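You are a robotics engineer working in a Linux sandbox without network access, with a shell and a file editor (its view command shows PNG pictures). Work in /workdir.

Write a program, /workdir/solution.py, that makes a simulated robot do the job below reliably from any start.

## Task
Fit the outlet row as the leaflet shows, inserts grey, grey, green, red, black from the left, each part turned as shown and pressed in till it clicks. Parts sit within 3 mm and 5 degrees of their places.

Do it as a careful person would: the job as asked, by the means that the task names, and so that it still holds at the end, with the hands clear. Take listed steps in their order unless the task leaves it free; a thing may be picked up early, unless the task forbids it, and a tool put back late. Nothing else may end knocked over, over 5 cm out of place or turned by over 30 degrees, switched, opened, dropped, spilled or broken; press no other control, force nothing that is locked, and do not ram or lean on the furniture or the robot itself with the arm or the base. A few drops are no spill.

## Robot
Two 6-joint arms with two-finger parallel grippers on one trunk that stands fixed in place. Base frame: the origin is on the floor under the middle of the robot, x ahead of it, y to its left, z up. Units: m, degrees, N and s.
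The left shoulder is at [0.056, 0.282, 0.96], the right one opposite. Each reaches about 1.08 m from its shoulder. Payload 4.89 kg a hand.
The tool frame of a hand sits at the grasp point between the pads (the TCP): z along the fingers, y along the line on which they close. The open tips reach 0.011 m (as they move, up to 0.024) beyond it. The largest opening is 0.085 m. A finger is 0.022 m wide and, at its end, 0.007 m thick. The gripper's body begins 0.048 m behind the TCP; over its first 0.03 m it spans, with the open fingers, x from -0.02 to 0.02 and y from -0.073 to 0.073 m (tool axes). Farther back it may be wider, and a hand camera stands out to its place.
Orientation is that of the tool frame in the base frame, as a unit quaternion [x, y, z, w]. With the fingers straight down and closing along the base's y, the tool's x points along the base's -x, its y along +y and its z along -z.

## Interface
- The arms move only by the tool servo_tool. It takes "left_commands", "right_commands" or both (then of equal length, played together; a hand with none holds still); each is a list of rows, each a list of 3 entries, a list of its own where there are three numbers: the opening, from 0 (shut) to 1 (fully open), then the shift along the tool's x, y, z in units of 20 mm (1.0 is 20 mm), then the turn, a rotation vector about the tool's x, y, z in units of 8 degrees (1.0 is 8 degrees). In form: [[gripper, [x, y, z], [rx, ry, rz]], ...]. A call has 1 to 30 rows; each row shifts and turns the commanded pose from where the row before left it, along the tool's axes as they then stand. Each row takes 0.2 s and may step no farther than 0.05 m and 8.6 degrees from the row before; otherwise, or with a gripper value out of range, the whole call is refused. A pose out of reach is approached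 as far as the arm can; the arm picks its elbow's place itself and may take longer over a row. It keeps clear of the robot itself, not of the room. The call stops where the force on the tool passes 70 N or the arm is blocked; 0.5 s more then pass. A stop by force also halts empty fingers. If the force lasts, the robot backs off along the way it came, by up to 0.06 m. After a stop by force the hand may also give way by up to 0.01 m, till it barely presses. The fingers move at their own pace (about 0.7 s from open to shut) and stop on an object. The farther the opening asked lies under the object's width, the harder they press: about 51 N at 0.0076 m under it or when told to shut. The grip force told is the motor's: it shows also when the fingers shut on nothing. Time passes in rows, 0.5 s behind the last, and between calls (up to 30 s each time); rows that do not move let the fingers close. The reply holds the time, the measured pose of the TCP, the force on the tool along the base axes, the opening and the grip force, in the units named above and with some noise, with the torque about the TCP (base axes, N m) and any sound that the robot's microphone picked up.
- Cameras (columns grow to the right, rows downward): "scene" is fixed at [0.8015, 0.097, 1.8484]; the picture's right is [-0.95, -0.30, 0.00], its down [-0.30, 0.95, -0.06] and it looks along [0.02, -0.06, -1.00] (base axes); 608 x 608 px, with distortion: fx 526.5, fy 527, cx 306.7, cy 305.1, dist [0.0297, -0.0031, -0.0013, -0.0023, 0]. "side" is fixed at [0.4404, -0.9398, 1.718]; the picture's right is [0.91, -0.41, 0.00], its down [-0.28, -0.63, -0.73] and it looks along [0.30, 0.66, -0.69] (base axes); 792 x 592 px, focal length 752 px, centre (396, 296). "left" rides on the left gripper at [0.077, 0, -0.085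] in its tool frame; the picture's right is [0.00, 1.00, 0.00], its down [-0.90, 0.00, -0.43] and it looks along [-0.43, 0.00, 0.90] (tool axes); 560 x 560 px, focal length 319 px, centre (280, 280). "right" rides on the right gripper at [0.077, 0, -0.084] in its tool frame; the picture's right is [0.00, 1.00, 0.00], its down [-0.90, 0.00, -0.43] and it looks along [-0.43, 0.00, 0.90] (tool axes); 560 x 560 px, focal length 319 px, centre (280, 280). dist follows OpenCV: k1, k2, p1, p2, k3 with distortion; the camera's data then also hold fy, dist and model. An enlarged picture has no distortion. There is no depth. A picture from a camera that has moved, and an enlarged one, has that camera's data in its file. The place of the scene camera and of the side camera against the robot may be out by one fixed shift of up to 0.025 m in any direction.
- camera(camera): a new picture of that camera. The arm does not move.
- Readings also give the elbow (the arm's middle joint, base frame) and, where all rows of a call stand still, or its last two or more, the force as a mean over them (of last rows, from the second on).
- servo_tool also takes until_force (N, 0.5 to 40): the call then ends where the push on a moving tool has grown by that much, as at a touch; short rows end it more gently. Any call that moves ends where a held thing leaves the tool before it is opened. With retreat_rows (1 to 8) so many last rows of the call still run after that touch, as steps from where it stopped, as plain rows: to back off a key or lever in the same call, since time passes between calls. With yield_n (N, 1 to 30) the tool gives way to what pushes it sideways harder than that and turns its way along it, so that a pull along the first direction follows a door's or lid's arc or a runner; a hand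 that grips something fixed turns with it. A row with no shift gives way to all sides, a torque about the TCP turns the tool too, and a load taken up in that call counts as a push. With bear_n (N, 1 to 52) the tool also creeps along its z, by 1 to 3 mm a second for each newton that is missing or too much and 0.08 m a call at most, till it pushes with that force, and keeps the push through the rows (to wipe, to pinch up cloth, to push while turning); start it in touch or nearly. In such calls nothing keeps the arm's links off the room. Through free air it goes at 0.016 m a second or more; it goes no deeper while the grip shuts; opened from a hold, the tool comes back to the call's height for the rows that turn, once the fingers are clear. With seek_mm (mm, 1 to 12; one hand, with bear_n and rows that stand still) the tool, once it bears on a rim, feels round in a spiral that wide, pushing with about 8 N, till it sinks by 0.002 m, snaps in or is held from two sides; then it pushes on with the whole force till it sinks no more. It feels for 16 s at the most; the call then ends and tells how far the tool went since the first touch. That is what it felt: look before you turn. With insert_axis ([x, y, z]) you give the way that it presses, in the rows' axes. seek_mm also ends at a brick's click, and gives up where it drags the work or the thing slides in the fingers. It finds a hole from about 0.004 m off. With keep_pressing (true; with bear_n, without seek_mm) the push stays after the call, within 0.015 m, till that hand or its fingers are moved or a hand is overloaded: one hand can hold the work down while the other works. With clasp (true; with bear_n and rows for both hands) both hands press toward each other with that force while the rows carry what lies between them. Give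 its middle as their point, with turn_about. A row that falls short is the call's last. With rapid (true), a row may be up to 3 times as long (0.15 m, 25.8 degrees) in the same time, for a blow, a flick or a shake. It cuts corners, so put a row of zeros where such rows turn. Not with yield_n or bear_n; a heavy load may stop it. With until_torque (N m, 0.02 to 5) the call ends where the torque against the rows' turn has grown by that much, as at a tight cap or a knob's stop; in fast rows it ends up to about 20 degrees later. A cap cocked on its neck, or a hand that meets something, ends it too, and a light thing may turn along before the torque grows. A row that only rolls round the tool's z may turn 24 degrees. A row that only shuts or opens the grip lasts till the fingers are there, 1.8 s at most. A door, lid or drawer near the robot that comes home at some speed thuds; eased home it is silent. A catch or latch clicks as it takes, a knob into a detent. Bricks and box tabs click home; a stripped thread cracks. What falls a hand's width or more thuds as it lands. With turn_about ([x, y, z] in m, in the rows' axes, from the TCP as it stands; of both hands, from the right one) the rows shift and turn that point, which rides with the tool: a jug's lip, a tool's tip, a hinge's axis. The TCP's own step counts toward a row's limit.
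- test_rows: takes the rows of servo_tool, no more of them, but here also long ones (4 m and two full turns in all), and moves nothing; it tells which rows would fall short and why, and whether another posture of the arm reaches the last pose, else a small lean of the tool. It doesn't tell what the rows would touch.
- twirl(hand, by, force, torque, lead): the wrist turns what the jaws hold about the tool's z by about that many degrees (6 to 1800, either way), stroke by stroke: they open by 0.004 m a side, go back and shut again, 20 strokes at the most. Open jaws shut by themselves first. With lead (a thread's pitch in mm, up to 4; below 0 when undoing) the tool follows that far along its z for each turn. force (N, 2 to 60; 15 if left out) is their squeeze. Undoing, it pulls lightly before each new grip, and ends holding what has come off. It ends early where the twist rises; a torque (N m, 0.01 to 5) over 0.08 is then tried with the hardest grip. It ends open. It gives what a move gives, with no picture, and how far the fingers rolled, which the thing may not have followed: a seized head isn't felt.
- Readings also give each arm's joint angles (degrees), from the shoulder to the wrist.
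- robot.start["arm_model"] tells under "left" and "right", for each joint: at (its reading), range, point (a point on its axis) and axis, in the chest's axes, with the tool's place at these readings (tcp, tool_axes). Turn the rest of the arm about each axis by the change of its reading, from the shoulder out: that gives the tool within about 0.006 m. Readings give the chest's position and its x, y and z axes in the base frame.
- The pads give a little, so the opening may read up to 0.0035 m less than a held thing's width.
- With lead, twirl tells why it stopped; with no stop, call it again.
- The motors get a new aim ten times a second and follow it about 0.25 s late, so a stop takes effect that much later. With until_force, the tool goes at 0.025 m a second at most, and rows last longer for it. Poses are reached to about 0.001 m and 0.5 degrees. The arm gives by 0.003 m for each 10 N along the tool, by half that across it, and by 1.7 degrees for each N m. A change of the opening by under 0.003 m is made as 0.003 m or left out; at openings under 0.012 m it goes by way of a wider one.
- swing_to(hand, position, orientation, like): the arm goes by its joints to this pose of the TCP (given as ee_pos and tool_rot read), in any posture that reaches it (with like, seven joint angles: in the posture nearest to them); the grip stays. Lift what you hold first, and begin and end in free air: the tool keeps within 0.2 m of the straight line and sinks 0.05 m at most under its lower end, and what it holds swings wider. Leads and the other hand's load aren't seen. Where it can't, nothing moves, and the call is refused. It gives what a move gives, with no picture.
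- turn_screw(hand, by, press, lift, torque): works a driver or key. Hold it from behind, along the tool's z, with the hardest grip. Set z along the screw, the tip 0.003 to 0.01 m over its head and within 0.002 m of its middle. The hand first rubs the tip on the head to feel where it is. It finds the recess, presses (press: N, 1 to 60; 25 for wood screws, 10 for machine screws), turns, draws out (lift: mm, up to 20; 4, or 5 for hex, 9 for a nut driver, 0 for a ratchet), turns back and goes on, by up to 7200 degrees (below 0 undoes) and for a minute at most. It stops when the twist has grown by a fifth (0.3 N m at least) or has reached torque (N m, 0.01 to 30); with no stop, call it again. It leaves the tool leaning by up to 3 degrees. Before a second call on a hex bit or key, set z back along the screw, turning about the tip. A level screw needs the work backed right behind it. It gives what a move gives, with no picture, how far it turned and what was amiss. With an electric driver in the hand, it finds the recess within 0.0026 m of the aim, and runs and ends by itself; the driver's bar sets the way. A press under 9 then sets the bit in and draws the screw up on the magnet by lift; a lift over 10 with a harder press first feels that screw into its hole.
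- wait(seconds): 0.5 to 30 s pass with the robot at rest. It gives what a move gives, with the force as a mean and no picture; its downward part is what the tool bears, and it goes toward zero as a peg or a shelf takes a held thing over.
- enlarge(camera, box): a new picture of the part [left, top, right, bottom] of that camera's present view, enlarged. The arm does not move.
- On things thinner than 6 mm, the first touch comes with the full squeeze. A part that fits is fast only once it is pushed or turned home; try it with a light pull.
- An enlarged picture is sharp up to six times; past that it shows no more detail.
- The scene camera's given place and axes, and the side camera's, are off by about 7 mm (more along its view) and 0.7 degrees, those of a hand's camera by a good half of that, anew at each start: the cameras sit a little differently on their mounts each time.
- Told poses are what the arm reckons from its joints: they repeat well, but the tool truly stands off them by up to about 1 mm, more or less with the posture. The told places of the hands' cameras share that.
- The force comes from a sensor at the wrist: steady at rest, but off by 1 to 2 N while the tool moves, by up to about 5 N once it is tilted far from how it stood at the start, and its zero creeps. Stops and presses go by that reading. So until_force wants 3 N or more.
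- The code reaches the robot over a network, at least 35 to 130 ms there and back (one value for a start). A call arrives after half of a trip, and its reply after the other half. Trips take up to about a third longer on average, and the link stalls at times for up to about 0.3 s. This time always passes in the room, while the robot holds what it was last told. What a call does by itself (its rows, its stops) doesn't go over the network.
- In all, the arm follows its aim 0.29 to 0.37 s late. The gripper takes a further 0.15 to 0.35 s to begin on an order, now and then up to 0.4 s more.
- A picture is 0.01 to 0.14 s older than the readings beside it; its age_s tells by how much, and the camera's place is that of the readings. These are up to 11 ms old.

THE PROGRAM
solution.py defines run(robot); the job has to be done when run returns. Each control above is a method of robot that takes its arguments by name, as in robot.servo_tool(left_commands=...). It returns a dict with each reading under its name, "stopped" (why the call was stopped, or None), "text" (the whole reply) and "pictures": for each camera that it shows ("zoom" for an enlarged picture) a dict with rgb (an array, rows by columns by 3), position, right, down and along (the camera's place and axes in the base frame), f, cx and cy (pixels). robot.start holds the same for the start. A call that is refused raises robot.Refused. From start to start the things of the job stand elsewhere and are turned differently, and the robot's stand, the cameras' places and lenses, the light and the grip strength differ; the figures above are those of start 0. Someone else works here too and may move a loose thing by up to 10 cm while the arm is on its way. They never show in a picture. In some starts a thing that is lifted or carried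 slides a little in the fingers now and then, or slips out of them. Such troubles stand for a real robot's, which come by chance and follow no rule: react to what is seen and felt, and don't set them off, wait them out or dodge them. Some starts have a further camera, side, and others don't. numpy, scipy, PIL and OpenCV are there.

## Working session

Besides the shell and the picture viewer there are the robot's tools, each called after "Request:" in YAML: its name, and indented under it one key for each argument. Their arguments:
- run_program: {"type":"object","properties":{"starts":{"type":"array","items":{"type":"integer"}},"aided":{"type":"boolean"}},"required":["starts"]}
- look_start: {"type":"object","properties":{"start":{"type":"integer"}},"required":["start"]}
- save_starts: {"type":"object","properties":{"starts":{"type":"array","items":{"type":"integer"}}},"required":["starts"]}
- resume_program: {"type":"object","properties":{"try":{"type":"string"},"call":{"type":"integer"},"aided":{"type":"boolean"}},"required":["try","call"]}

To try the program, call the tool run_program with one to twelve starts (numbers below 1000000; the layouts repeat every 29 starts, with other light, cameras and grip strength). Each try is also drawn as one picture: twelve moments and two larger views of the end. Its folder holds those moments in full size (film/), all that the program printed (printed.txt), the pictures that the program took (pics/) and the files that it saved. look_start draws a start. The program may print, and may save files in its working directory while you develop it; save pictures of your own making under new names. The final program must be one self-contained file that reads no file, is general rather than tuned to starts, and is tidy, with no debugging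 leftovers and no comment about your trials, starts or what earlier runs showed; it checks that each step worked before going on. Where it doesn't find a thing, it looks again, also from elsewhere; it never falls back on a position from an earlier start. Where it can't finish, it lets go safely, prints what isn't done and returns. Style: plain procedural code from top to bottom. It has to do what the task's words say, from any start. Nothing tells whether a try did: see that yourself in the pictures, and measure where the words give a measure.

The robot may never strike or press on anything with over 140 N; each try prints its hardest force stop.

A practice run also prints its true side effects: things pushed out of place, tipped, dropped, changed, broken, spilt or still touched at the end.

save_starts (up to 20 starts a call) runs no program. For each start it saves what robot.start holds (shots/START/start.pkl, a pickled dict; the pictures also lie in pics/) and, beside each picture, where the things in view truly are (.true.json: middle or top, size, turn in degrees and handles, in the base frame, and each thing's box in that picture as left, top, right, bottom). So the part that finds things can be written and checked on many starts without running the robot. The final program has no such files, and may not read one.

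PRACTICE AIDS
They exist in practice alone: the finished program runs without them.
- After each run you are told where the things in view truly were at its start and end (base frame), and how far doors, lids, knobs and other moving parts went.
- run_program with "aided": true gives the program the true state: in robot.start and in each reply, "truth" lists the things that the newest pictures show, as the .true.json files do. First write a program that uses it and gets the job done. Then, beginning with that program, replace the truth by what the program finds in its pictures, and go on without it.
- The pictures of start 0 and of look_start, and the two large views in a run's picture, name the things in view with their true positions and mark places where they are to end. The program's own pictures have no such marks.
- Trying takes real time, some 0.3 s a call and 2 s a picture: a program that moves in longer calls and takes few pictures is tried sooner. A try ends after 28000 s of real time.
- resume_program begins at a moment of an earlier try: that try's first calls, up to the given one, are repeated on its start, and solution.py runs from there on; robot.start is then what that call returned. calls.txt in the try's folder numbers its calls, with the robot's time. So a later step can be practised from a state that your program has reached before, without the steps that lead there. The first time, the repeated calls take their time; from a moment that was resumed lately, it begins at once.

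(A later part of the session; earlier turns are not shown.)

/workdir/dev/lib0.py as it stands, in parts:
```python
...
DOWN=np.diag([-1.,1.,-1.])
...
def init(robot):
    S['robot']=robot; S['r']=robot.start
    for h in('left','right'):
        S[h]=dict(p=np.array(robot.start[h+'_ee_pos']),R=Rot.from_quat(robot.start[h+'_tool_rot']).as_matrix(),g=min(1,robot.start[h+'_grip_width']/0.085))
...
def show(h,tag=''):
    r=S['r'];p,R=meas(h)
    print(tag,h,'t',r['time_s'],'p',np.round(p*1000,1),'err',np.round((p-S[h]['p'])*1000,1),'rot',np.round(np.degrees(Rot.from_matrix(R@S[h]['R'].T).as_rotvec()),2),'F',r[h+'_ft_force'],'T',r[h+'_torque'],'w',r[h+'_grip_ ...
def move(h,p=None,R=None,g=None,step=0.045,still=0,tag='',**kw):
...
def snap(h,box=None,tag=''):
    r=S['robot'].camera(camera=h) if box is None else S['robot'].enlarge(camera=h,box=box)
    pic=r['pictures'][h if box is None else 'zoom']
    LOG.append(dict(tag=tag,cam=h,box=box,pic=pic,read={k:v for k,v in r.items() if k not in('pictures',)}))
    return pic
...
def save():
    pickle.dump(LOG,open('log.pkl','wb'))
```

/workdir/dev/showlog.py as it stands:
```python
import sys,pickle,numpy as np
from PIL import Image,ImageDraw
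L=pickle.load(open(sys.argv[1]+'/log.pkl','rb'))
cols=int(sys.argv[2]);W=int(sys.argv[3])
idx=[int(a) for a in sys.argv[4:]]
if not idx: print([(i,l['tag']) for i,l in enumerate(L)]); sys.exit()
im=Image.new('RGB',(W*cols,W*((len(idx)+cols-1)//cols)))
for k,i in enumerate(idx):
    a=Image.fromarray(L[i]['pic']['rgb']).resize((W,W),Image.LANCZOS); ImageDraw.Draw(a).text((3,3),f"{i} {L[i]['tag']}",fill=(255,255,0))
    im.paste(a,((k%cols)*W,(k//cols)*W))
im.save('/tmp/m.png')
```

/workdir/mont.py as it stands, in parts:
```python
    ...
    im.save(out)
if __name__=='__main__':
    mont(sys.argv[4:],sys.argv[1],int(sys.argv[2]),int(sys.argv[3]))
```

View /tmp/m.png

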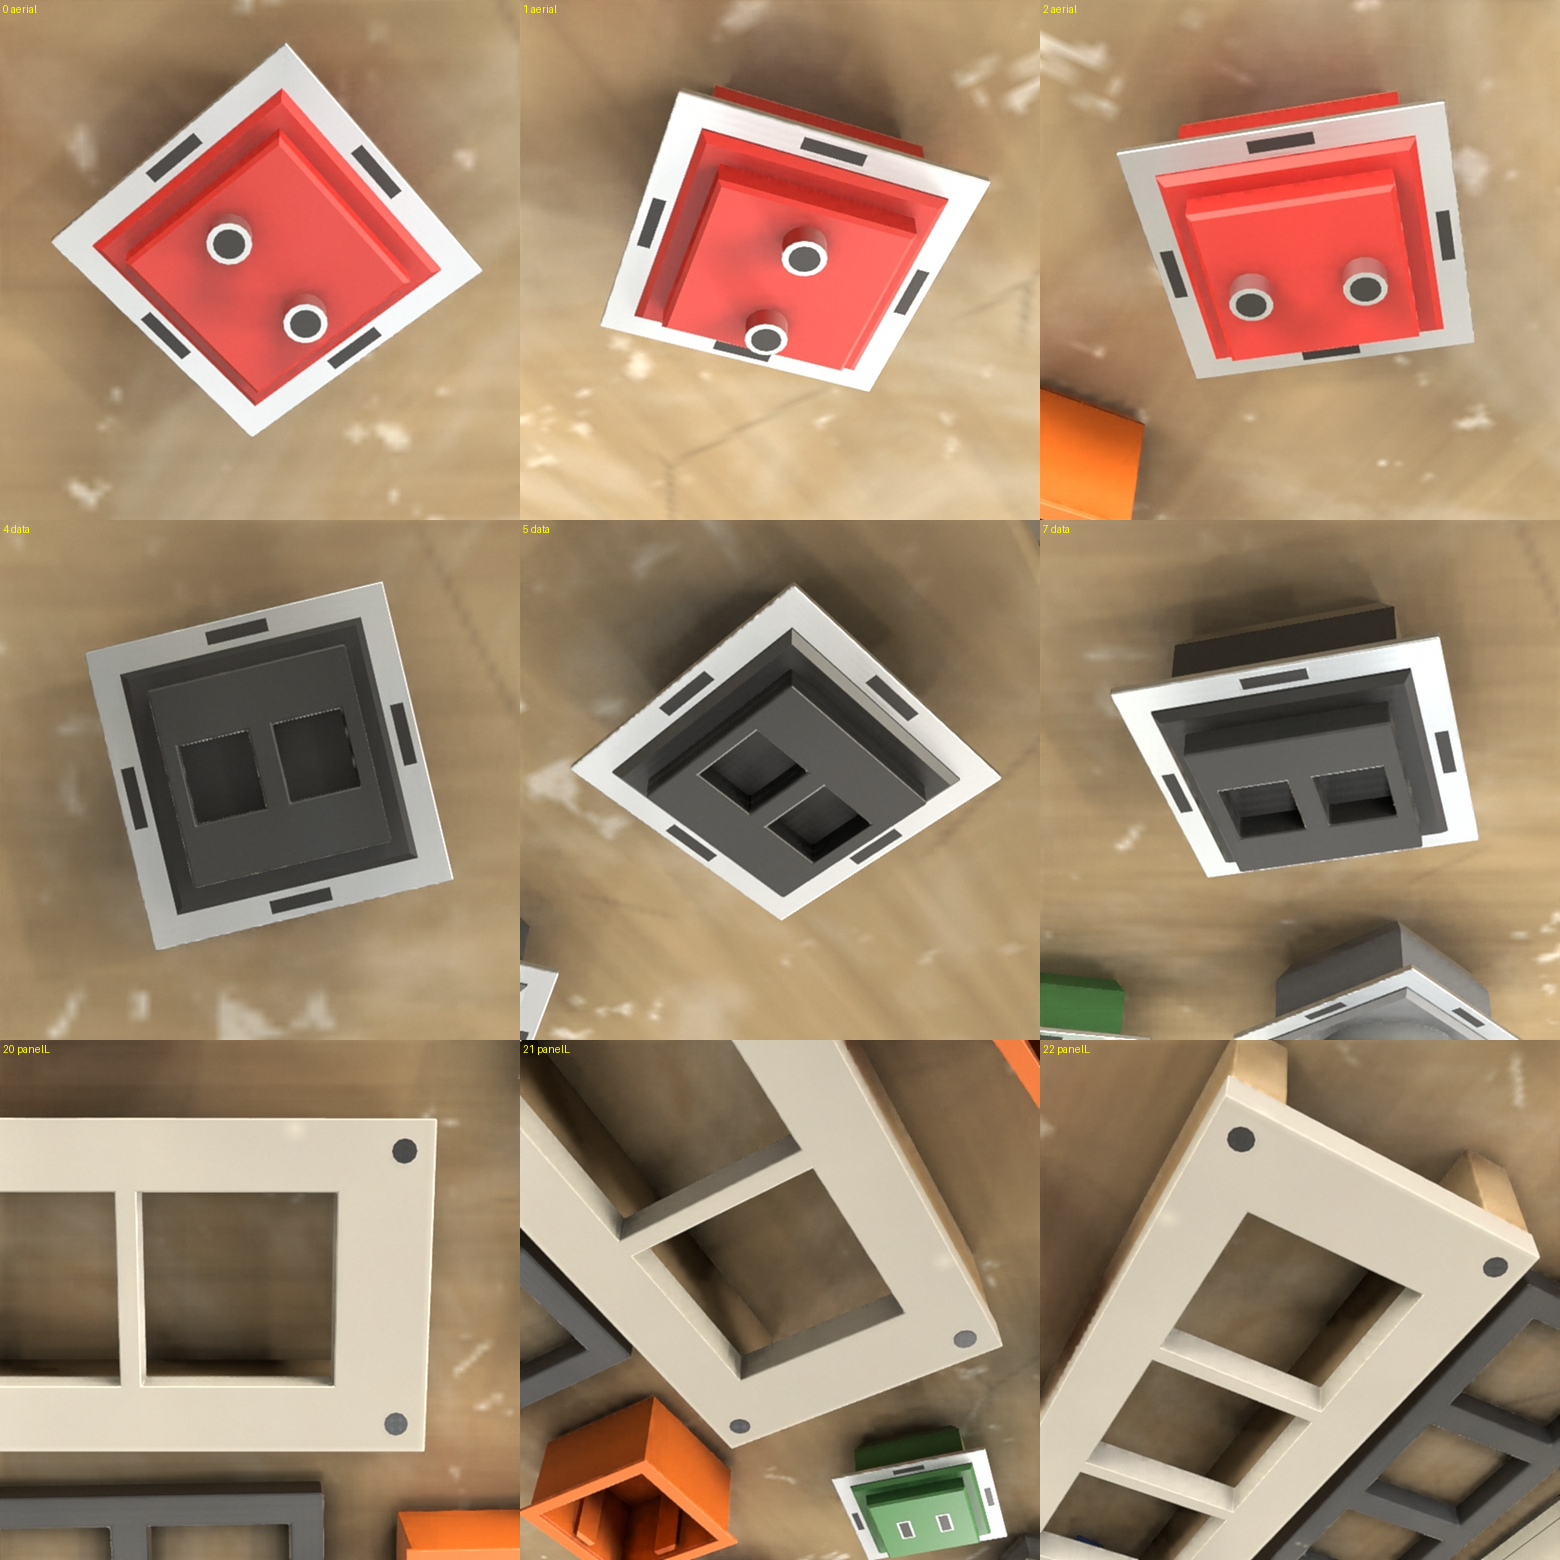

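```bash
cd /workdir; python3 dev/showlog.py runs/005_start3 4 460 24 25 33 34 37 38 40 41 43 27 29 32
```

```text
(no output)
```

View /tmp/m.png

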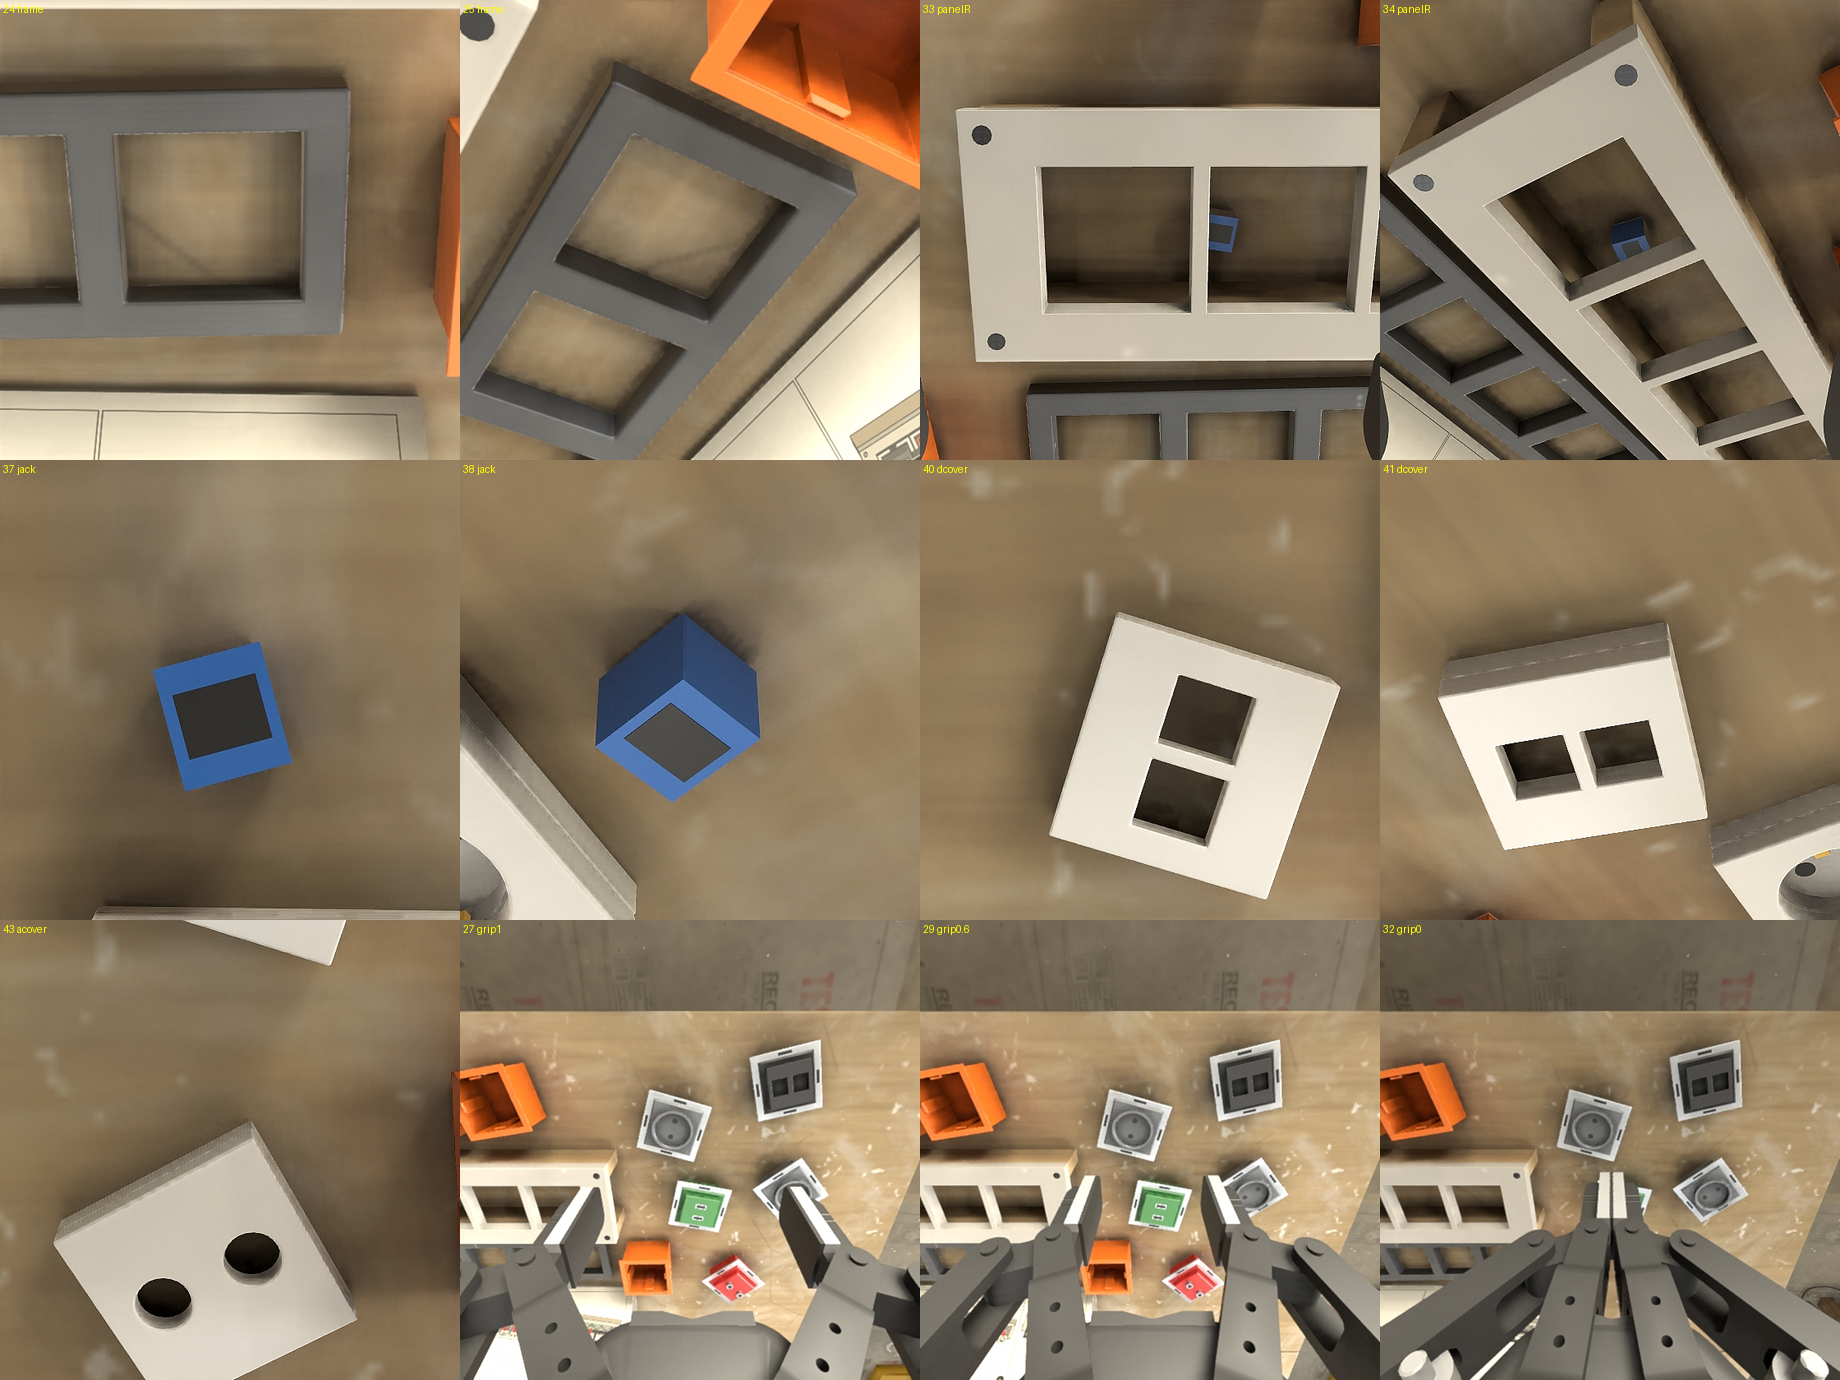

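```bash
cd /workdir; cat > dev/geo.py <<'E'
import numpy as np, cv2, pickle
from scipy.spatial.transform import Rotation as Rot
from scipy.optimize import least_squares
def Rz(d): return Rot.from_euler('z',d,degrees=True).as_matrix()
def cam(pic,c):
    R=np.array([pic['right'],pic['down'],pic['along']]).T
    R=Rot.from_matrix(R).as_matrix()
    return R@Rot.from_rotvec(c[3:6]).as_matrix(), pic['position']+R@c[:3]
def proj(pic,c,X):
    R,t=cam(pic,c); d=(X-t)@R
    return np.c_[d[:,0]/d[:,2]*pic['f']+pic['cx']-.5,d[:,1]/d[:,2]*pic['f']+pic['cy']-.5],d[:,2]
def rect(w,h,z,cx=0,cy=0,n=10):
    s=np.linspace(-.42,.42,n);o=np.ones(n)
    P=np.vstack([np.c_[w/2*o,h*s],np.c_[-w*s,h/2*o],np.c_[-w/2*o,-h*s],np.c_[w*s,-h/2*o]])+[cx,cy]
    N=np.repeat([[1,0],[0,1],[-1,0],[0,-1]],n,0)
    return np.c_[P,np.full(len(P),z)]/1000,np.c_[N,np.zeros(len(P))]
def circ(d,z,cx=0,cy=0,n=16):
    a=np.arange(n)*2*np.pi/n;N=np.c_[np.cos(a),np.sin(a),0*a]
    return (N*d/2+[cx,cy,z])/1000,N
def search(pic,c,X,N,reach,pol):
    uv,z=proj(pic,c,X);T=np.cross([0,0,1.],N)
    t=proj(pic,c,X+T*1e-4)[0]-uv;t/=np.linalg.norm(t,axis=1)[:,None]
    n=np.c_[t[:,1],-t[:,0]];n*=np.sign(((proj(pic,c,X+N*1e-4)[0]-uv)*n).sum(1))[:,None]
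    k=max(3,int(reach*pic['f']/np.median(z)));s=np.arange(-k-1,k+2)
    if 'fl' not in pic: pic['fl']=cv2.GaussianBlur(pic['rgb'].astype(np.float32),(0,0),.8)
    pr=0
    for a in(-2,0,2):
        g=(uv+a*t)[:,None]+n[:,None]*s[None,:,None]
        pr=pr+cv2.remap(pic['fl'],g[...,0].astype('f4'),g[...,1].astype('f4'),cv2.INTER_LINEAR,borderMode=cv2.BORDER_REPLICATE)/3
    d=(pr[:,2:]-pr[:,:-2])/2;m=np.linalg.norm(d,axis=2)
    m=np.where(pol[:,None]*d.sum(2)<0,0,m)
    i=np.clip((m*np.exp(-.5*(s[1:-1]/k)**2)).argmax(1),1,m.shape[1]-2);r=np.arange(len(i))
    a,b,e=m[r,i-1],m[r,i],m[r,i+1];den=a-2*b+e
    off=s[1:-1][i]+np.clip(np.where(den<0,(a-e)/(2*np.minimum(den,-1e-6)),0),-1,1)
    ok=(b>3)&(b>=a)&(b>=e)&(uv.min(1)>3)&(uv.max(1)<556)
    return uv+n*off[:,None],n,ok,z/pic['f']
E
cat > dev/ba.py <<'E'
import sys;sys.path.insert(0,'dev')
from geo import *
L=pickle.load(open('runs/005_start3/log.pkl','rb'))
D=dict(plate=69,zp=24,sl=14,sw=3,so=31,b1=54,b2=42,z2=36.5,ad=7,ao=12,za=42,pw=15.3,ph=17.3,po=9.5,zpk=36.5,uw=12,uh=4.5,uo=8,zu=36.5,hd=6,ho=9.5,zh=28,
 bo=69,bi=56,zb=44,pl=410,pwid=110,zt=45,hole=64,sx=195,sy=45,sd=8,fl=367,fw=83,fh=55.5,zf=13,
 jw=14.6,jh=16.6,zj=16,mw=11.5,mh=9,cw=55,zc=13.5,dw=16,dh=17,do=9.5,cd=11,co=12,cuw=13,cuh=6,cuo=8,cpd=35,chd=5.5,cho=9.5,zch=3,ring=46,ringi=40,zr=36.5,pitch=71)
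def plate(d):
    return [(rect(d['plate'],d['plate'],d['zp']),0)]+[(rect(d['sl'],d['sw'],d['zp'],0,s*d['so'],3),1) for s in(1,-1)]+[(rect(d['sw'],d['sl'],d['zp'],s*d['so'],0,3),1) for s in(1,-1)]+[(rect(d['b1'],d['b1'],d['zp']),1)]
def sq(d): return [(rect(d['cw'],d['cw'],d['zc']),-1)]
M=dict(aerial=lambda d:plate(d)+[(circ(d['ad'],d['za'],s*d['ao']),1) for s in(1,-1)],
 data=lambda d:plate(d)+[(rect(d['pw'],d['ph'],d['zpk'],s*d['po'],0,4),1) for s in(1,-1)]+[(rect(d['b2'],d['b2'],d['z2']),-1)],
 charger=lambda d:plate(d)+[(rect(d['uw'],d['uh'],d['zu'],0,s*d['uo'],4),1) for s in(1,-1)],
 power=lambda d:plate(d)+[(circ(d['hd'],d['zh'],s*d['ho']),1) for s in(1,-1)]+[(circ(d['ring'],d['zr']),-1),(circ(d['ringi'],d['zr']),1)],
 box=lambda d:[(rect(d['bo'],d['bo'],d['zb']),0),(rect(d['bi'],d['bi'],d['zb']),0)],
 panel=lambda d:[(rect(d['pl'],d['pwid'],d['zt'],n=30),-1)]+[(rect(d['hole'],d['hole'],d['zt'],d['pitch']*k),1) for k in range(-2,3)]+[(circ(d['sd'],d['zt'],a*d['sx'],b*d['sy']),1) for a in(1,-1) for b in(1,-1)],
 frame=lambda d:[(rect(d['fl'],d['fw'],d['zf'],n=30),0)]+[(rect(d['fh'],d['fh'],d['zf'],71*k),0) for k in range(-2,3)],
 jack=lambda d:[(rect(d['jw'],d['jh'],d['zj']),0),(rect(d['mw'],d['mh'],d['zj']),1)],
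 dcover=lambda d:sq(d)+[(rect(d['dw'],d['dh'],d['zc'],s*d['do'],0,4),1) for s in(1,-1)],
 acover=lambda d:sq(d)+[(circ(d['cd'],d['zc'],s*d['co']),1) for s in(1,-1)],
 ccover=lambda d:sq(d)+[(rect(d['cuw'],d['cuh'],d['zc'],0,s*d['cuo'],4),1) for s in(1,-1)],
 pcover=lambda d:sq(d)+[(circ(d['cpd'],d['zc']),1)]+[(circ(d['chd'],d['zch'],s*d['cho']),1) for s in(1,-1)])
def model(n,d):
    m=M[n](d);return np.vstack([a[0][0] for a in m]),np.vstack([a[0][1] for a in m]),np.concatenate([np.full(len(a[0][0]),a[1]) for a in m])
pose=dict(aerial=[.978,.365,41],data=[.678,.4,-76],charger=[.838,.311,-102],power=[.727,.28,-16],box=[.696,.091,-81],panel=[.82,0,-90],frame=[.951,-.009,-89],jack=[.769,-.288,-75],ccover=[.688,-.304,-92],pcover=[.825,-.28,-1],dcover=[.86,-.365,-15],acover=[.97,-.367,-62])
V=[(l['tag'].replace('panelL','panel').replace('panelR','panel'),l['cam'],l['pic']) for l in L if not l['tag'].startswith('grip')]
def world(P,p,z=.74): return P@Rz(p[2]).T+[p[0],p[1],z]
def draw(idx,cal,off=None):
    ims=[]
    for i in idx:
        n,h,pic=V[i];P,N,pol=model(n,D);im=pic['rgb'][...,::-1].copy()
        for u in proj(pic,cal[h],world(P,pose[n])+(0 if off is None else off[i]))[0]: cv2.circle(im,tuple(int(round(a*16)) for a in np.clip(u,-999,2000)),24,(0,255,0),-1,cv2.LINE_AA,4)
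        ims.append(im)
    cv2.imwrite('/tmp/m.png',np.vstack([np.hstack(ims[i:i+3]) for i in range(0,len(ims),3)]))
if __name__=='__main__':
    # coarse: per-view image shift by exhaustive chamfer, then calibration from those shifts
    from scipy.ndimage import map_coordinates
    cal={'left':np.zeros(6),'right':np.zeros(6)}
    obs=[]
    for i,(n,h,pic) in enumerate(V):
        P,N,pol=model(n,D)
        g=cv2.GaussianBlur(pic['rgb'].astype('f4'),(0,0),2);mag=np.sqrt((cv2.Sobel(g,-1,1,0)**2+cv2.Sobel(g,-1,0,1)**2).sum(2))**.7
        best=(0,)
        for dy in (range(-12,13,2) if n in('dcover','acover') else range(-2,3)if n=='panel' else[0]):
            p=list(pose[n]);p[2]+=dy
            uv,z=proj(pic,cal[h],world(P,p));T=np.zeros((760,760),'f4')
            for u in uv.round().astype(int)+100:
                if 0<=u.min() and u.max()<760:T[u[1],u[0]]+=1
            r=cv2.matchTemplate(cv2.copyMakeBorder(mag,200,200,200,200,0),T,cv2.TM_CCORR);_,mx,_,loc=cv2.minMaxLoc(r)
            if mx>best[0]:best=(mx,dy,np.array(loc)-100,np.median(z)/pic['f'])
        print(i,n,h,best[1],np.round(best[2]*best[3]*1000,1))
        obs.append((best[1],best[2]))
    pickle.dump(obs,open('/tmp/obs.pkl','wb'))
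E
python3 dev/ba.py
```

```text
0 aerial left 0 [ 1.  -0.8]
1 aerial left 0 [ 1.  -0.4]
2 aerial left 0 [ 1.6 -0.6]
3 aerial left 0 [ 1.4 -0.4]
4 data left 0 [ 1.4 -2.5]
5 data left 0 [1. 0.]
6 data left 0 [ 1. -1.]
7 data left 0 [1.2 0. ]
8 charger left 0 [ 1.2 -2.4]
9 charger left 0 [ 0.8 -0.8]
10 charger left 0 [0.2 0. ]
11 charger left 0 [ 1.  -0.6]
12 power left 0 [ 0.8 -2.5]
13 power left 0 [ 0.2 -0.2]
14 power left 0 [ 1.  -0.6]
15 power left 0 [1.  0.2]
16 box left 0 [ 2.5 -3.2]
17 box left 0 [ 1.  -2.7]
18 box left 0 [ 1.2 -4.1]
19 box left 0 [ 1.6 -3.3]
20 panel left 0 [ 1.2 -1.5]
21 panel left 0 [0.6 1. ]
22 panel left 0 [1.2 1.6]
23 panel left 0 [0.9 2.4]
24 frame left 0 [ 1.2 -3. ]
25 frame left 0 [ 10.1 -13.9]
26 frame left 0 [ 1.2 -3.7]
27 panel right 0 [-3.6  3.6]
28 panel right 0 [0.  9.5]
29 panel right 0 [-1.8  5.7]
30 panel right 1 [-3.6  6.8]
31 jack right 0 [-0.7  2.8]
32 jack right 0 [-1.   3.8]
33 jack right 0 [-1.1  3.2]
34 dcover right -2 [4.7 5.4]
35 dcover right -2 [0.2 6.9]
36 dcover right -2 [2.7 0. ]
37 acover right 2 [-4.   4.8]
38 acover right 2 [-4.8  3.4]
39 acover right 0 [0.2 4.4]
40 ccover right 0 [-1.4  2.5]
41 ccover right 0 [-0.6  2.5]
42 ccover right 0 [-2.5  2.5]
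43 pcover right 0 [-0.4  2.7]
44 pcover right 0 [-0.8  3.2]
45 pcover right 0 [-1.4  2.4]
```

```bash
cd /workdir; cat > dev/ba2.py <<'E'
import sys;sys.path.insert(0,'dev')
from ba import *
import ba
obs=pickle.load(open('/tmp/obs.pkl','rb'))
names=list(pose);keys=list(D);D0=dict(D);pose0={k:list(v) for k,v in pose.items()}
nv=len(V)
def unpack(x):
    cal={'left':x[:6],'right':x[6:12]};ps={n:x[12+3*i:15+3*i] for i,n in enumerate(names)}
    o=12+3*len(names);d=dict(zip(keys,x[o:o+len(keys)]));return cal,ps,d,x[o+len(keys):].reshape(-1,3)
x=np.r_[np.zeros(12),np.ravel([pose[n] for n in names]),[D[k] for k in keys],np.zeros(3*nv)];x0=x.copy()
sig=np.r_[[.004]*3,[.007]*3,[.004]*3,[.007]*3,np.ravel([[.0004,.0004,1] if n not in('panel','dcover','acover') else [.01,.01,5] for n in names]),[3]*len(keys),[.0004]*(3*nv)]
for k in('pitch','plate','bo','cw','fl'): sig[12+3*len(names)+keys.index(k)]=.15
def gn(fun,x,sig,its=2,s=.00007):
    for it in range(its):
        r=fun(x);J=np.array([(fun(x+np.eye(len(x))[j]*sig[j]*.01)-r)/.01 for j in range(len(x))]).T
        dx=np.zeros(len(x))
        for k in range(8):
            e=r+J@dx;w=1/(1+(e/s)**2)/s**2/4
            dx=-np.linalg.solve(J.T@(J*w[:,None])+np.eye(len(x)),J.T@(w*r)+(x-x0)/sig)
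        x=x+dx*sig
    return x,fun(x)
tg=[]
for i,(n,h,pic) in enumerate(V):
    p=list(pose[n]);p[2]+=obs[i][0];uv,z=proj(pic,np.zeros(6),world(model(n,D)[0][::7],p));tg.append((uv+obs[i][1],z/pic['f']))
def f0(x):
    cal,ps,d,off=unpack(x)
    return np.concatenate([((proj(pic,cal[h],world(model(n,D0)[0][::7],ps[n])+off[i])[0]-tg[i][0])*tg[i][1][:,None]).ravel() for i,(n,h,pic) in enumerate(V)])
x,r=gn(f0,x,sig,1,.001)
for reach,s in((.003,.0004),(.002,.0002),(.001,.0001),(.0007,.00006),(.0005,.00005)):
    cal,ps,d,off=unpack(x);E=[]
    for i,(n,h,pic) in enumerate(V):
        P,N,pol=model(n,d);E.append(search(pic,cal[h],world(P,ps[n])+off[i],N@Rz(ps[n][2]).T,reach,pol))
    def f(x):
        cal,ps,d,off=unpack(x);mm={n:world(model(n,d)[0],ps[n]) for n in names}
        return np.concatenate([(((proj(pic,cal[h],mm[n]+off[i])[0]-E[i][0])*E[i][1]).sum(1)*E[i][3])[E[i][2]] for i,(n,h,pic) in enumerate(V)])
    x,r=gn(f,x,sig,1,s);print(reach,len(r),np.median(abs(r))*1000)
cal,ps,d,off=unpack(x)
print({k:np.round(np.r_[v[:3]*1000,np.degrees(v[3:])],2) for k,v in cal.items()})
print({k:np.round(v,4).tolist() for k,v in ps.items()});print({k:round(float(v),2) for k,v in d.items()});print(off.std(0)*1000, abs(off).max(0)*1000)
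D.update(d);pose.update(ps);pickle.dump((cal,ps,d,off),open('dev/ba3.pkl','wb'))
draw([1,5,9,13,17,25,32,35,44],cal,off)
E
time python3 dev/ba2.py
```

```text
0.003 5236 0.09599076012323132
0.002 5588 0.061333443067700916
0.001 5483 0.041733753631443264
0.0007 5440 0.035255585318414794
0.0005 5415 0.032632434958079715
{'left': array([-0.11,  3.33, -6.56,  0.1 , -0.22,  0.07]), 'right': array([ 0.22, -1.35,  0.63,  0.45,  0.31,  0.29])}
{'aerial': [0.9784, 0.3651, 40.5753], 'data': [0.6781, 0.4002, -76.5027], 'charger': [0.8378, 0.3107, -102.0122], 'power': [0.7274, 0.28, -16.2622], 'box': [0.696, 0.0917, -80.6393], 'panel': [0.8195, 0.0003, -90.0906], 'frame': [0.951, -0.0085, -88.9376], 'jack': [0.7688, -0.2876, -75.4264], 'ccover': [0.6872, -0.3039, -91.6095], 'pcover': [0.8247, -0.2793, -1.3469], 'dcover': [0.8622, -0.3589, -17.5258], 'acover': [0.9733, -0.3688, -61.3237]}
{'plate': 68.85, 'zp': 27.72, 'sl': 14.01, 'sw': 3.0, 'so': 31.03, 'b1': 55.55, 'b2': 44.25, 'z2': 36.42, 'ad': 6.74, 'ao': 12.52, 'za': 41.78, 'pw': 15.4, 'ph': 17.38, 'po': 10.5, 'zpk': 36.35, 'uw': 11.59, 'uh': 4.38, 'uo': 9.01, 'zu': 37.04, 'hd': 5.98, 'ho': 9.51, 'zh': 30.33, 'bo': 69.32, 'bi': 56.59, 'zb': 44.17, 'pl': 409.57, 'pwid': 110.11, 'zt': 51.53, 'hole': 63.83, 'sx': 194.94, 'sy': 45.02, 'sd': 7.54, 'fl': 366.94, 'fw': 82.15, 'fh': 56.26, 'zf': 12.23, 'jw': 15.06, 'jh': 17.05, 'zj': 16.47, 'mw': 11.7, 'mh': 9.11, 'cw': 54.82, 'zc': 13.14, 'dw': 17.03, 'dh': 19.09, 'do': 10.47, 'cd': 13.99, 'co': 12.49, 'cuw': 14.8, 'cuh': 7.93, 'cuo': 8.96, 'cpd': 35.99, 'chd': 5.93, 'cho': 9.48, 'zch': 2.14, 'ring': 44.86, 'ringi': 40.65, 'zr': 36.68, 'pitch': 70.91}
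[0.23189014 0.22192038 0.29083519] [0.46072518 0.68817275 0.76261463]
real	0m17.880s
user	0m17.403s
sys	0m0.388s
```

View /tmp/m.png

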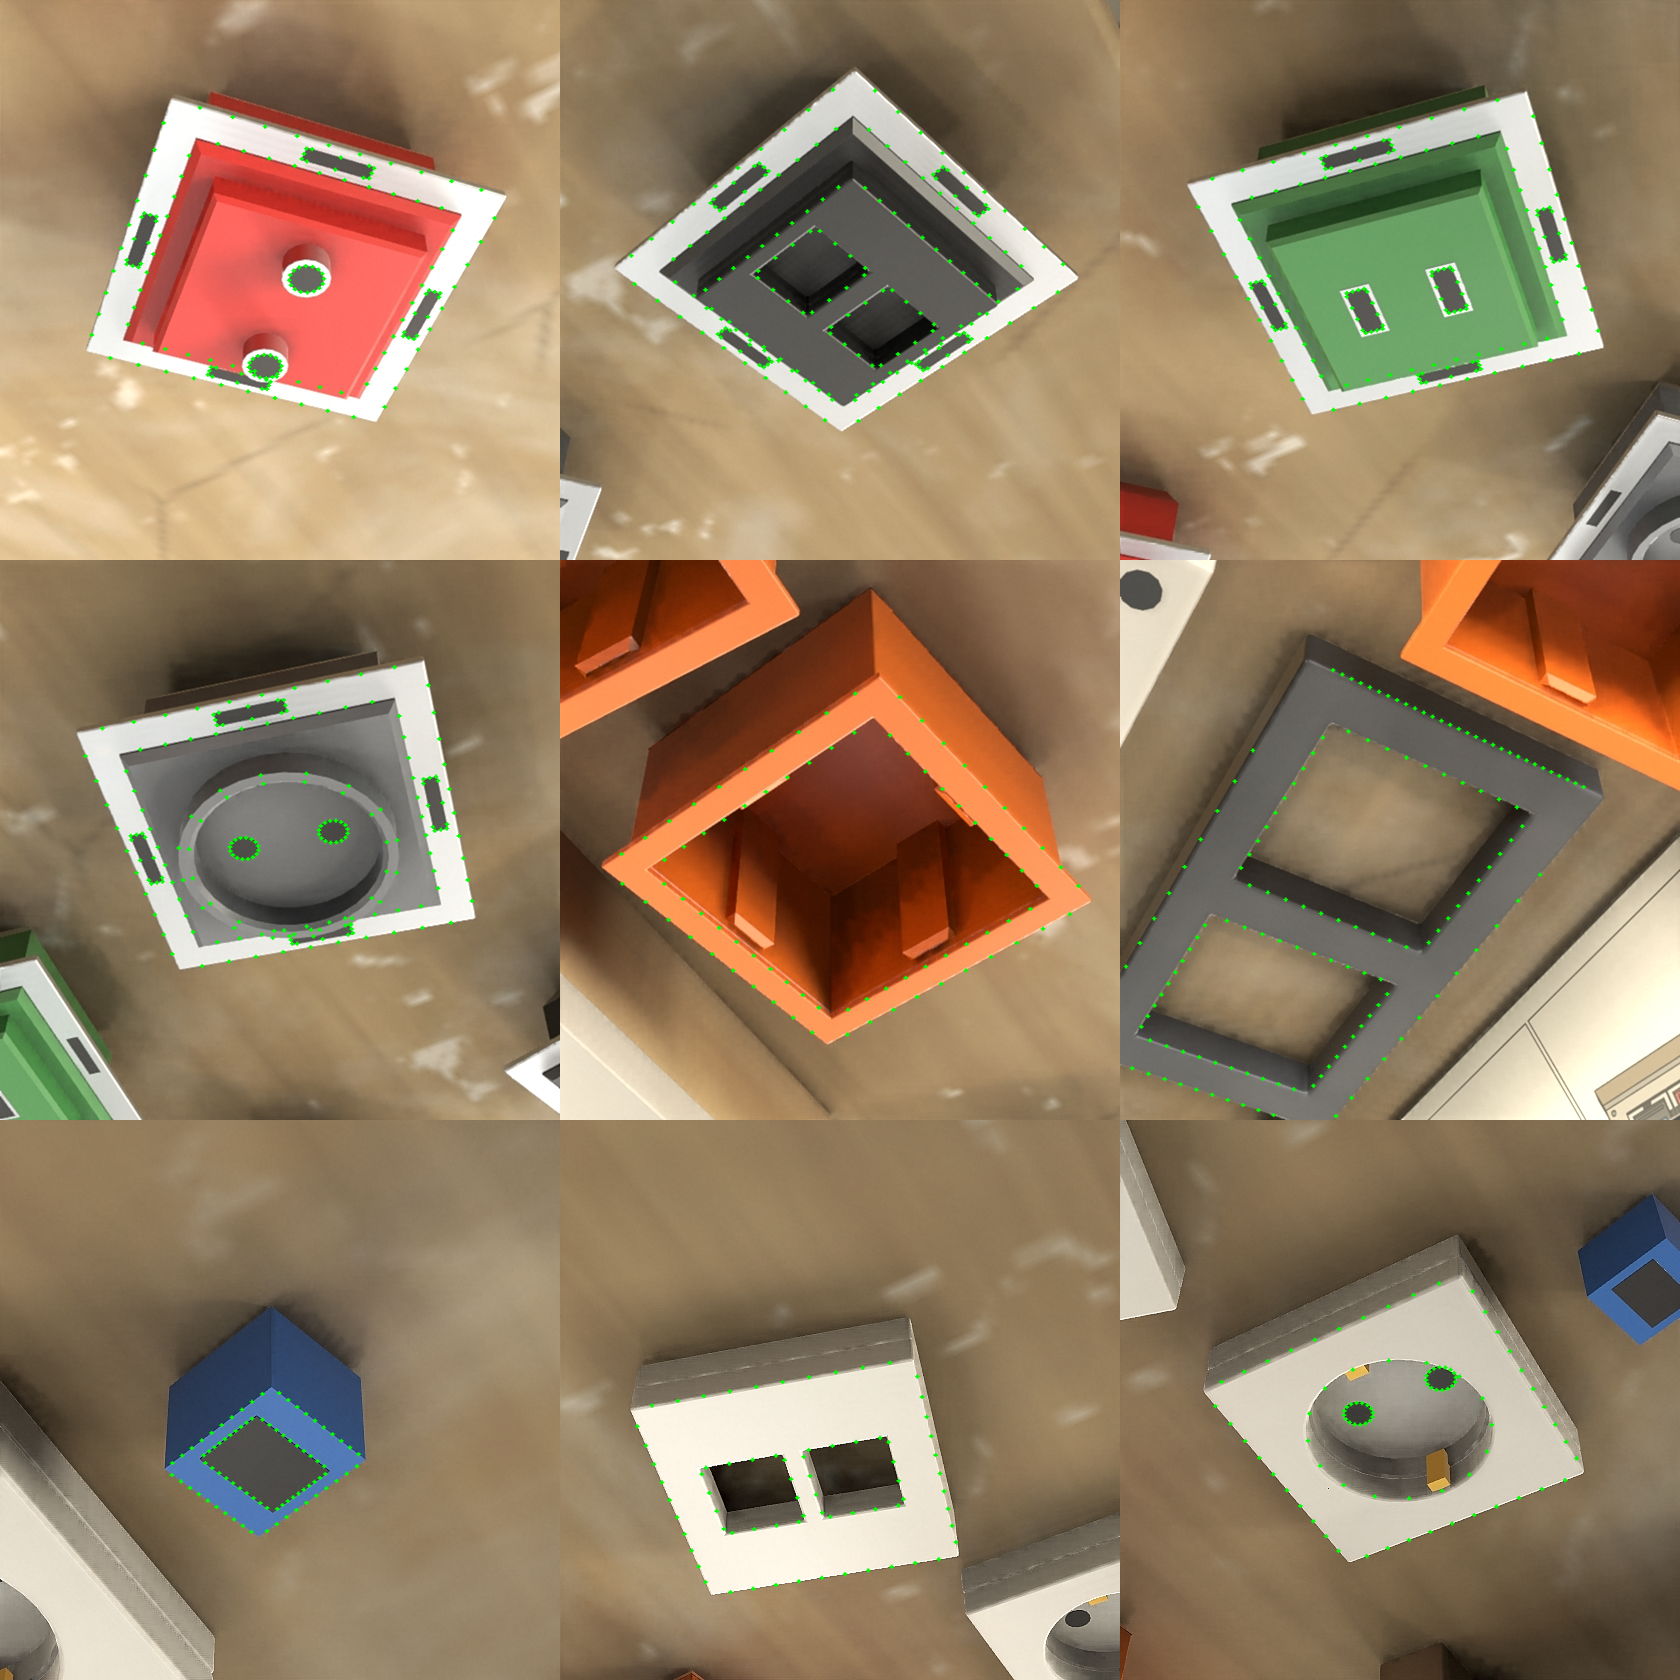

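```bash
cd /workdir; cat > dev/e3.py <<'E'
def run(robot):
    init(robot)
    move('left',[0.55,0.45,1.05],DOWN)
    h='right'
    move(h,[0.70,-0.2,0.95],DOWN)
    # fingertip reach against the panel top
    for w in (0,22,45,55,69,80):
        move(h,[0.82-0.044,-0.142,0.825],DOWN,g=w/85,still=2,tag='up')
        move(h,[0.82-0.044,-0.142,0.79],step=0.002,until_force=4,tag='touch w%d'%w)
        move(h,still=3,tag='  still')
    move(h,[0.82,-0.142,0.85],DOWN)
    for yaw in (90,45,0):
        for w in (0,20,26):
            move(h,[0.82,-0.142,0.83],Rz(yaw)@DOWN,g=w/85,still=2,tag='up')
            move(h,[0.82,-0.142,0.79],tag='in')
            move(h,[0.82,-0.142,0.755],step=0.002,until_force=4,tag='deep yaw%d w%d'%(yaw,w))
            if w==20:
                robot.enlarge(camera='side',box=[300,200,560,460]); snap(h)
            move(h,[0.82,-0.142,0.83],tag='out')
    move(h,[0.82,-0.142,0.9],DOWN)
    save()
E
cat dev/lib0.py dev/e3.py > solution.py; sed -i "s/'chest','time_s'/'chest','time_s','left joints','right joints'/" solution.py dev/lib0.py
```

```text
(no output)
```

Request:
run_program:
  starts: [3]

```text
start 3: the program ran to its end; ended at 97 s after 64 calls; force stops 0; side effects: none; picture: runs/006_start3/film.png
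truly, at the start (base frame, m): flush box middle [0.949, 0.237, 0.762], turned -89.0 degrees; flush box middle [0.696, 0.091, 0.762], turned -81.0 degrees; flush box middle [0.708, 0.0, 0.762], turned -90.0 degrees; flush box middle [0.681, -0.103, 0.762], turned -86.0 degrees; flush box middle [0.951, -0.276, 0.762], turned -83.0 degrees; power insert middle [0.727, 0.28, 0.758], turned -16.0 degrees; power insert middle [0.814, 0.426, 0.758], turned -50.0 degrees; charger insert middle [0.838, 0.311, 0.758], turned -102.0 degrees; aerial insert middle [0.978, 0.365, 0.761], turned 41.0 degrees; data insert middle [0.678, 0.4, 0.758], turned -76.0 degrees; network jack middle [0.826, -0.095, 0.748], turned -99.0 degrees; network jack middle [0.769, -0.288, 0.748], turned -75.0 degrees; five-way frame middle [0.951, -0.009, 0.746], turned -89.0 degrees; power cover middle [0.699, -0.392, 0.747], turned -51.0 degrees; power cover middle [0.825, -0.28, 0.747], turned -1.0 degrees; charger cover middle [0.688, -0.304, 0.747], turned -92.0 degrees
truly, at the end (base frame, m): flush box middle [0.949, 0.237, 0.762], turned -89.0 degrees; flush box middle [0.696, 0.091, 0.762], turned -81.0 degrees; flush box middle [0.708, 0.0, 0.762], turned -90.0 degrees; flush box middle [0.681, -0.103, 0.762], turned -86.0 degrees; flush box middle [0.951, -0.276, 0.762], turned -83.0 degrees; power insert middle [0.727, 0.28, 0.758], turned -16.0 degrees; power insert middle [0.814, 0.426, 0.758], turned -50.0 degrees; charger insert middle [0.838, 0.311, 0.758], turned -102.0 degrees; aerial insert middle [0.978, 0.365, 0.761], turned 41.0 degrees; data insert middle [0.678, 0.4, 0.758], turned -76.0 degrees; network jack middle [0.826, -0.095, 0.748], turned -99.0 degrees; network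 jack middle [0.769, -0.288, 0.748], turned -75.0 degrees; five-way frame middle [0.951, -0.009, 0.746], turned -89.0 degrees; power cover middle [0.699, -0.392, 0.747], turned -51.0 degrees; power cover middle [0.825, -0.28, 0.747], turned -1.0 degrees; charger cover middle [0.688, -0.304, 0.747], turned -92.0 degrees
.3, 0.7, 1.0] T [-0.07, -0.04, 0.01] w 0.0 39.5 stopped in row 15 (right hand): the force on the tool changed by as much as was asked; the commanded pose now lies on the row's line, as far along as the tool got ["stopped in row 15 (right hand): the force on the tool changed by as much as was asked; the commanded pose now lies on the row's line, as far along as the tool got"]
out right t 83.8 p [ 820.2 -142.   829.5] err [ 0.2  0.  -0.5] rot [0. 0. 0.] F [0.4, 0.6, 0.1] T [-0.09, 0.06, 0.01] w 0.0 39.4 None []
up right t 85.0 p [ 819.9 -141.9  830.1] err [-0.1  0.1  0.1] rot [ 0.11 -0.11 -0.11] F [0.0, 0.3, 0.2] T [-0.05, 0.0, 0.01] w 0.0202 0.1 None []
in right t 86.0 p [ 820.1 -141.7  790.4] err [0.1 0.3 0.4] rot [ 0.11 -0.11 -0.11] F [0.3, 0.7, 0.3] T [-0.11, 0.04, 0.02] w 0.0202 0.1 None []
deep yaw0 w20 right t 88.8 p [ 820.4 -141.5  774.2] err [ 0.4  0.5 19.2] rot [ 0.11 -0.11 -0.11] F [0.0, 0.4, 1.5] T [-0.07, 0.02, 0.04] w 0.0202 0.0 stopped in row 11 (right hand): the force on the tool changed by as much as was asked; the commanded pose now lies on the row's line, as far along as the tool got ["stopped in row 11 (right hand): the force on the tool changed by as much as was asked; the commanded pose now lies on the row's line, as far along as the tool got"]
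out right t 89.9 p [ 819.3 -143.3  829.7] err [-0.7 -1.3 -0.3] rot [0. 0. 0.] F [-0.3, 0.1, 0.1] T [-0.03, -0.03, -0.01] w 0.0202 0.1 None []
up right t 91.2 p [ 819.1 -141.9  829.9] err [-0.9  0.1 -0.1] rot [-0.46 -0.34 -0.11] F [-0.1, 0.4, 0.5] T [-0.06, 0.0, 0.01] w 0.0259 0.1 None []
in right t 92.0 p [ 820.1 -142.2  790.3] err [ 0.1 -0.2  0.3] rot [-0.46 -0.34 -0.11] F [-0.1, 0.4, 0.9] T [-0.07, -0.01, 0.02] w 0.0259 0.0 None []
deep yaw0 w26 right t 94.6 p [ 820.1 -142.3  775.4] err [ 0.1 -0.3 20.4] rot [-0.46 -0.23 -0.11] F [-0.2, 0.5, 1.3] T [-0.05, 0.0, 0.04] w 0.0259 0.2 stopped in row 10 (right hand): the force on the tool changed by as much as was asked; the commanded pose now lies on the row's line, as far along as the tool got ["stopped in row 10 (right hand): the force on the tool changed by as much as was asked; the commanded pose now lies on the row's line, as far along as the tool got"]
out right t 95.7 p [ 820.  -142.7  829.3] err [ 0.  -0.7 -0.7] rot [-0.   -0.11  0.  ] F [-0.4, 0.3, 0.0] T [-0.05, -0.05, 0.02] w 0.0259 0.0 None []
 right t 96.7 p [ 819.7 -142.7  900. ] err [-0.3 -0.7  0. ] rot [ 0.23 -0.23 -0.11] F [-0.2, 0.6, 0.2] T [-0.11, -0.01, 0.01] w 0.0259 0.1 None []
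```

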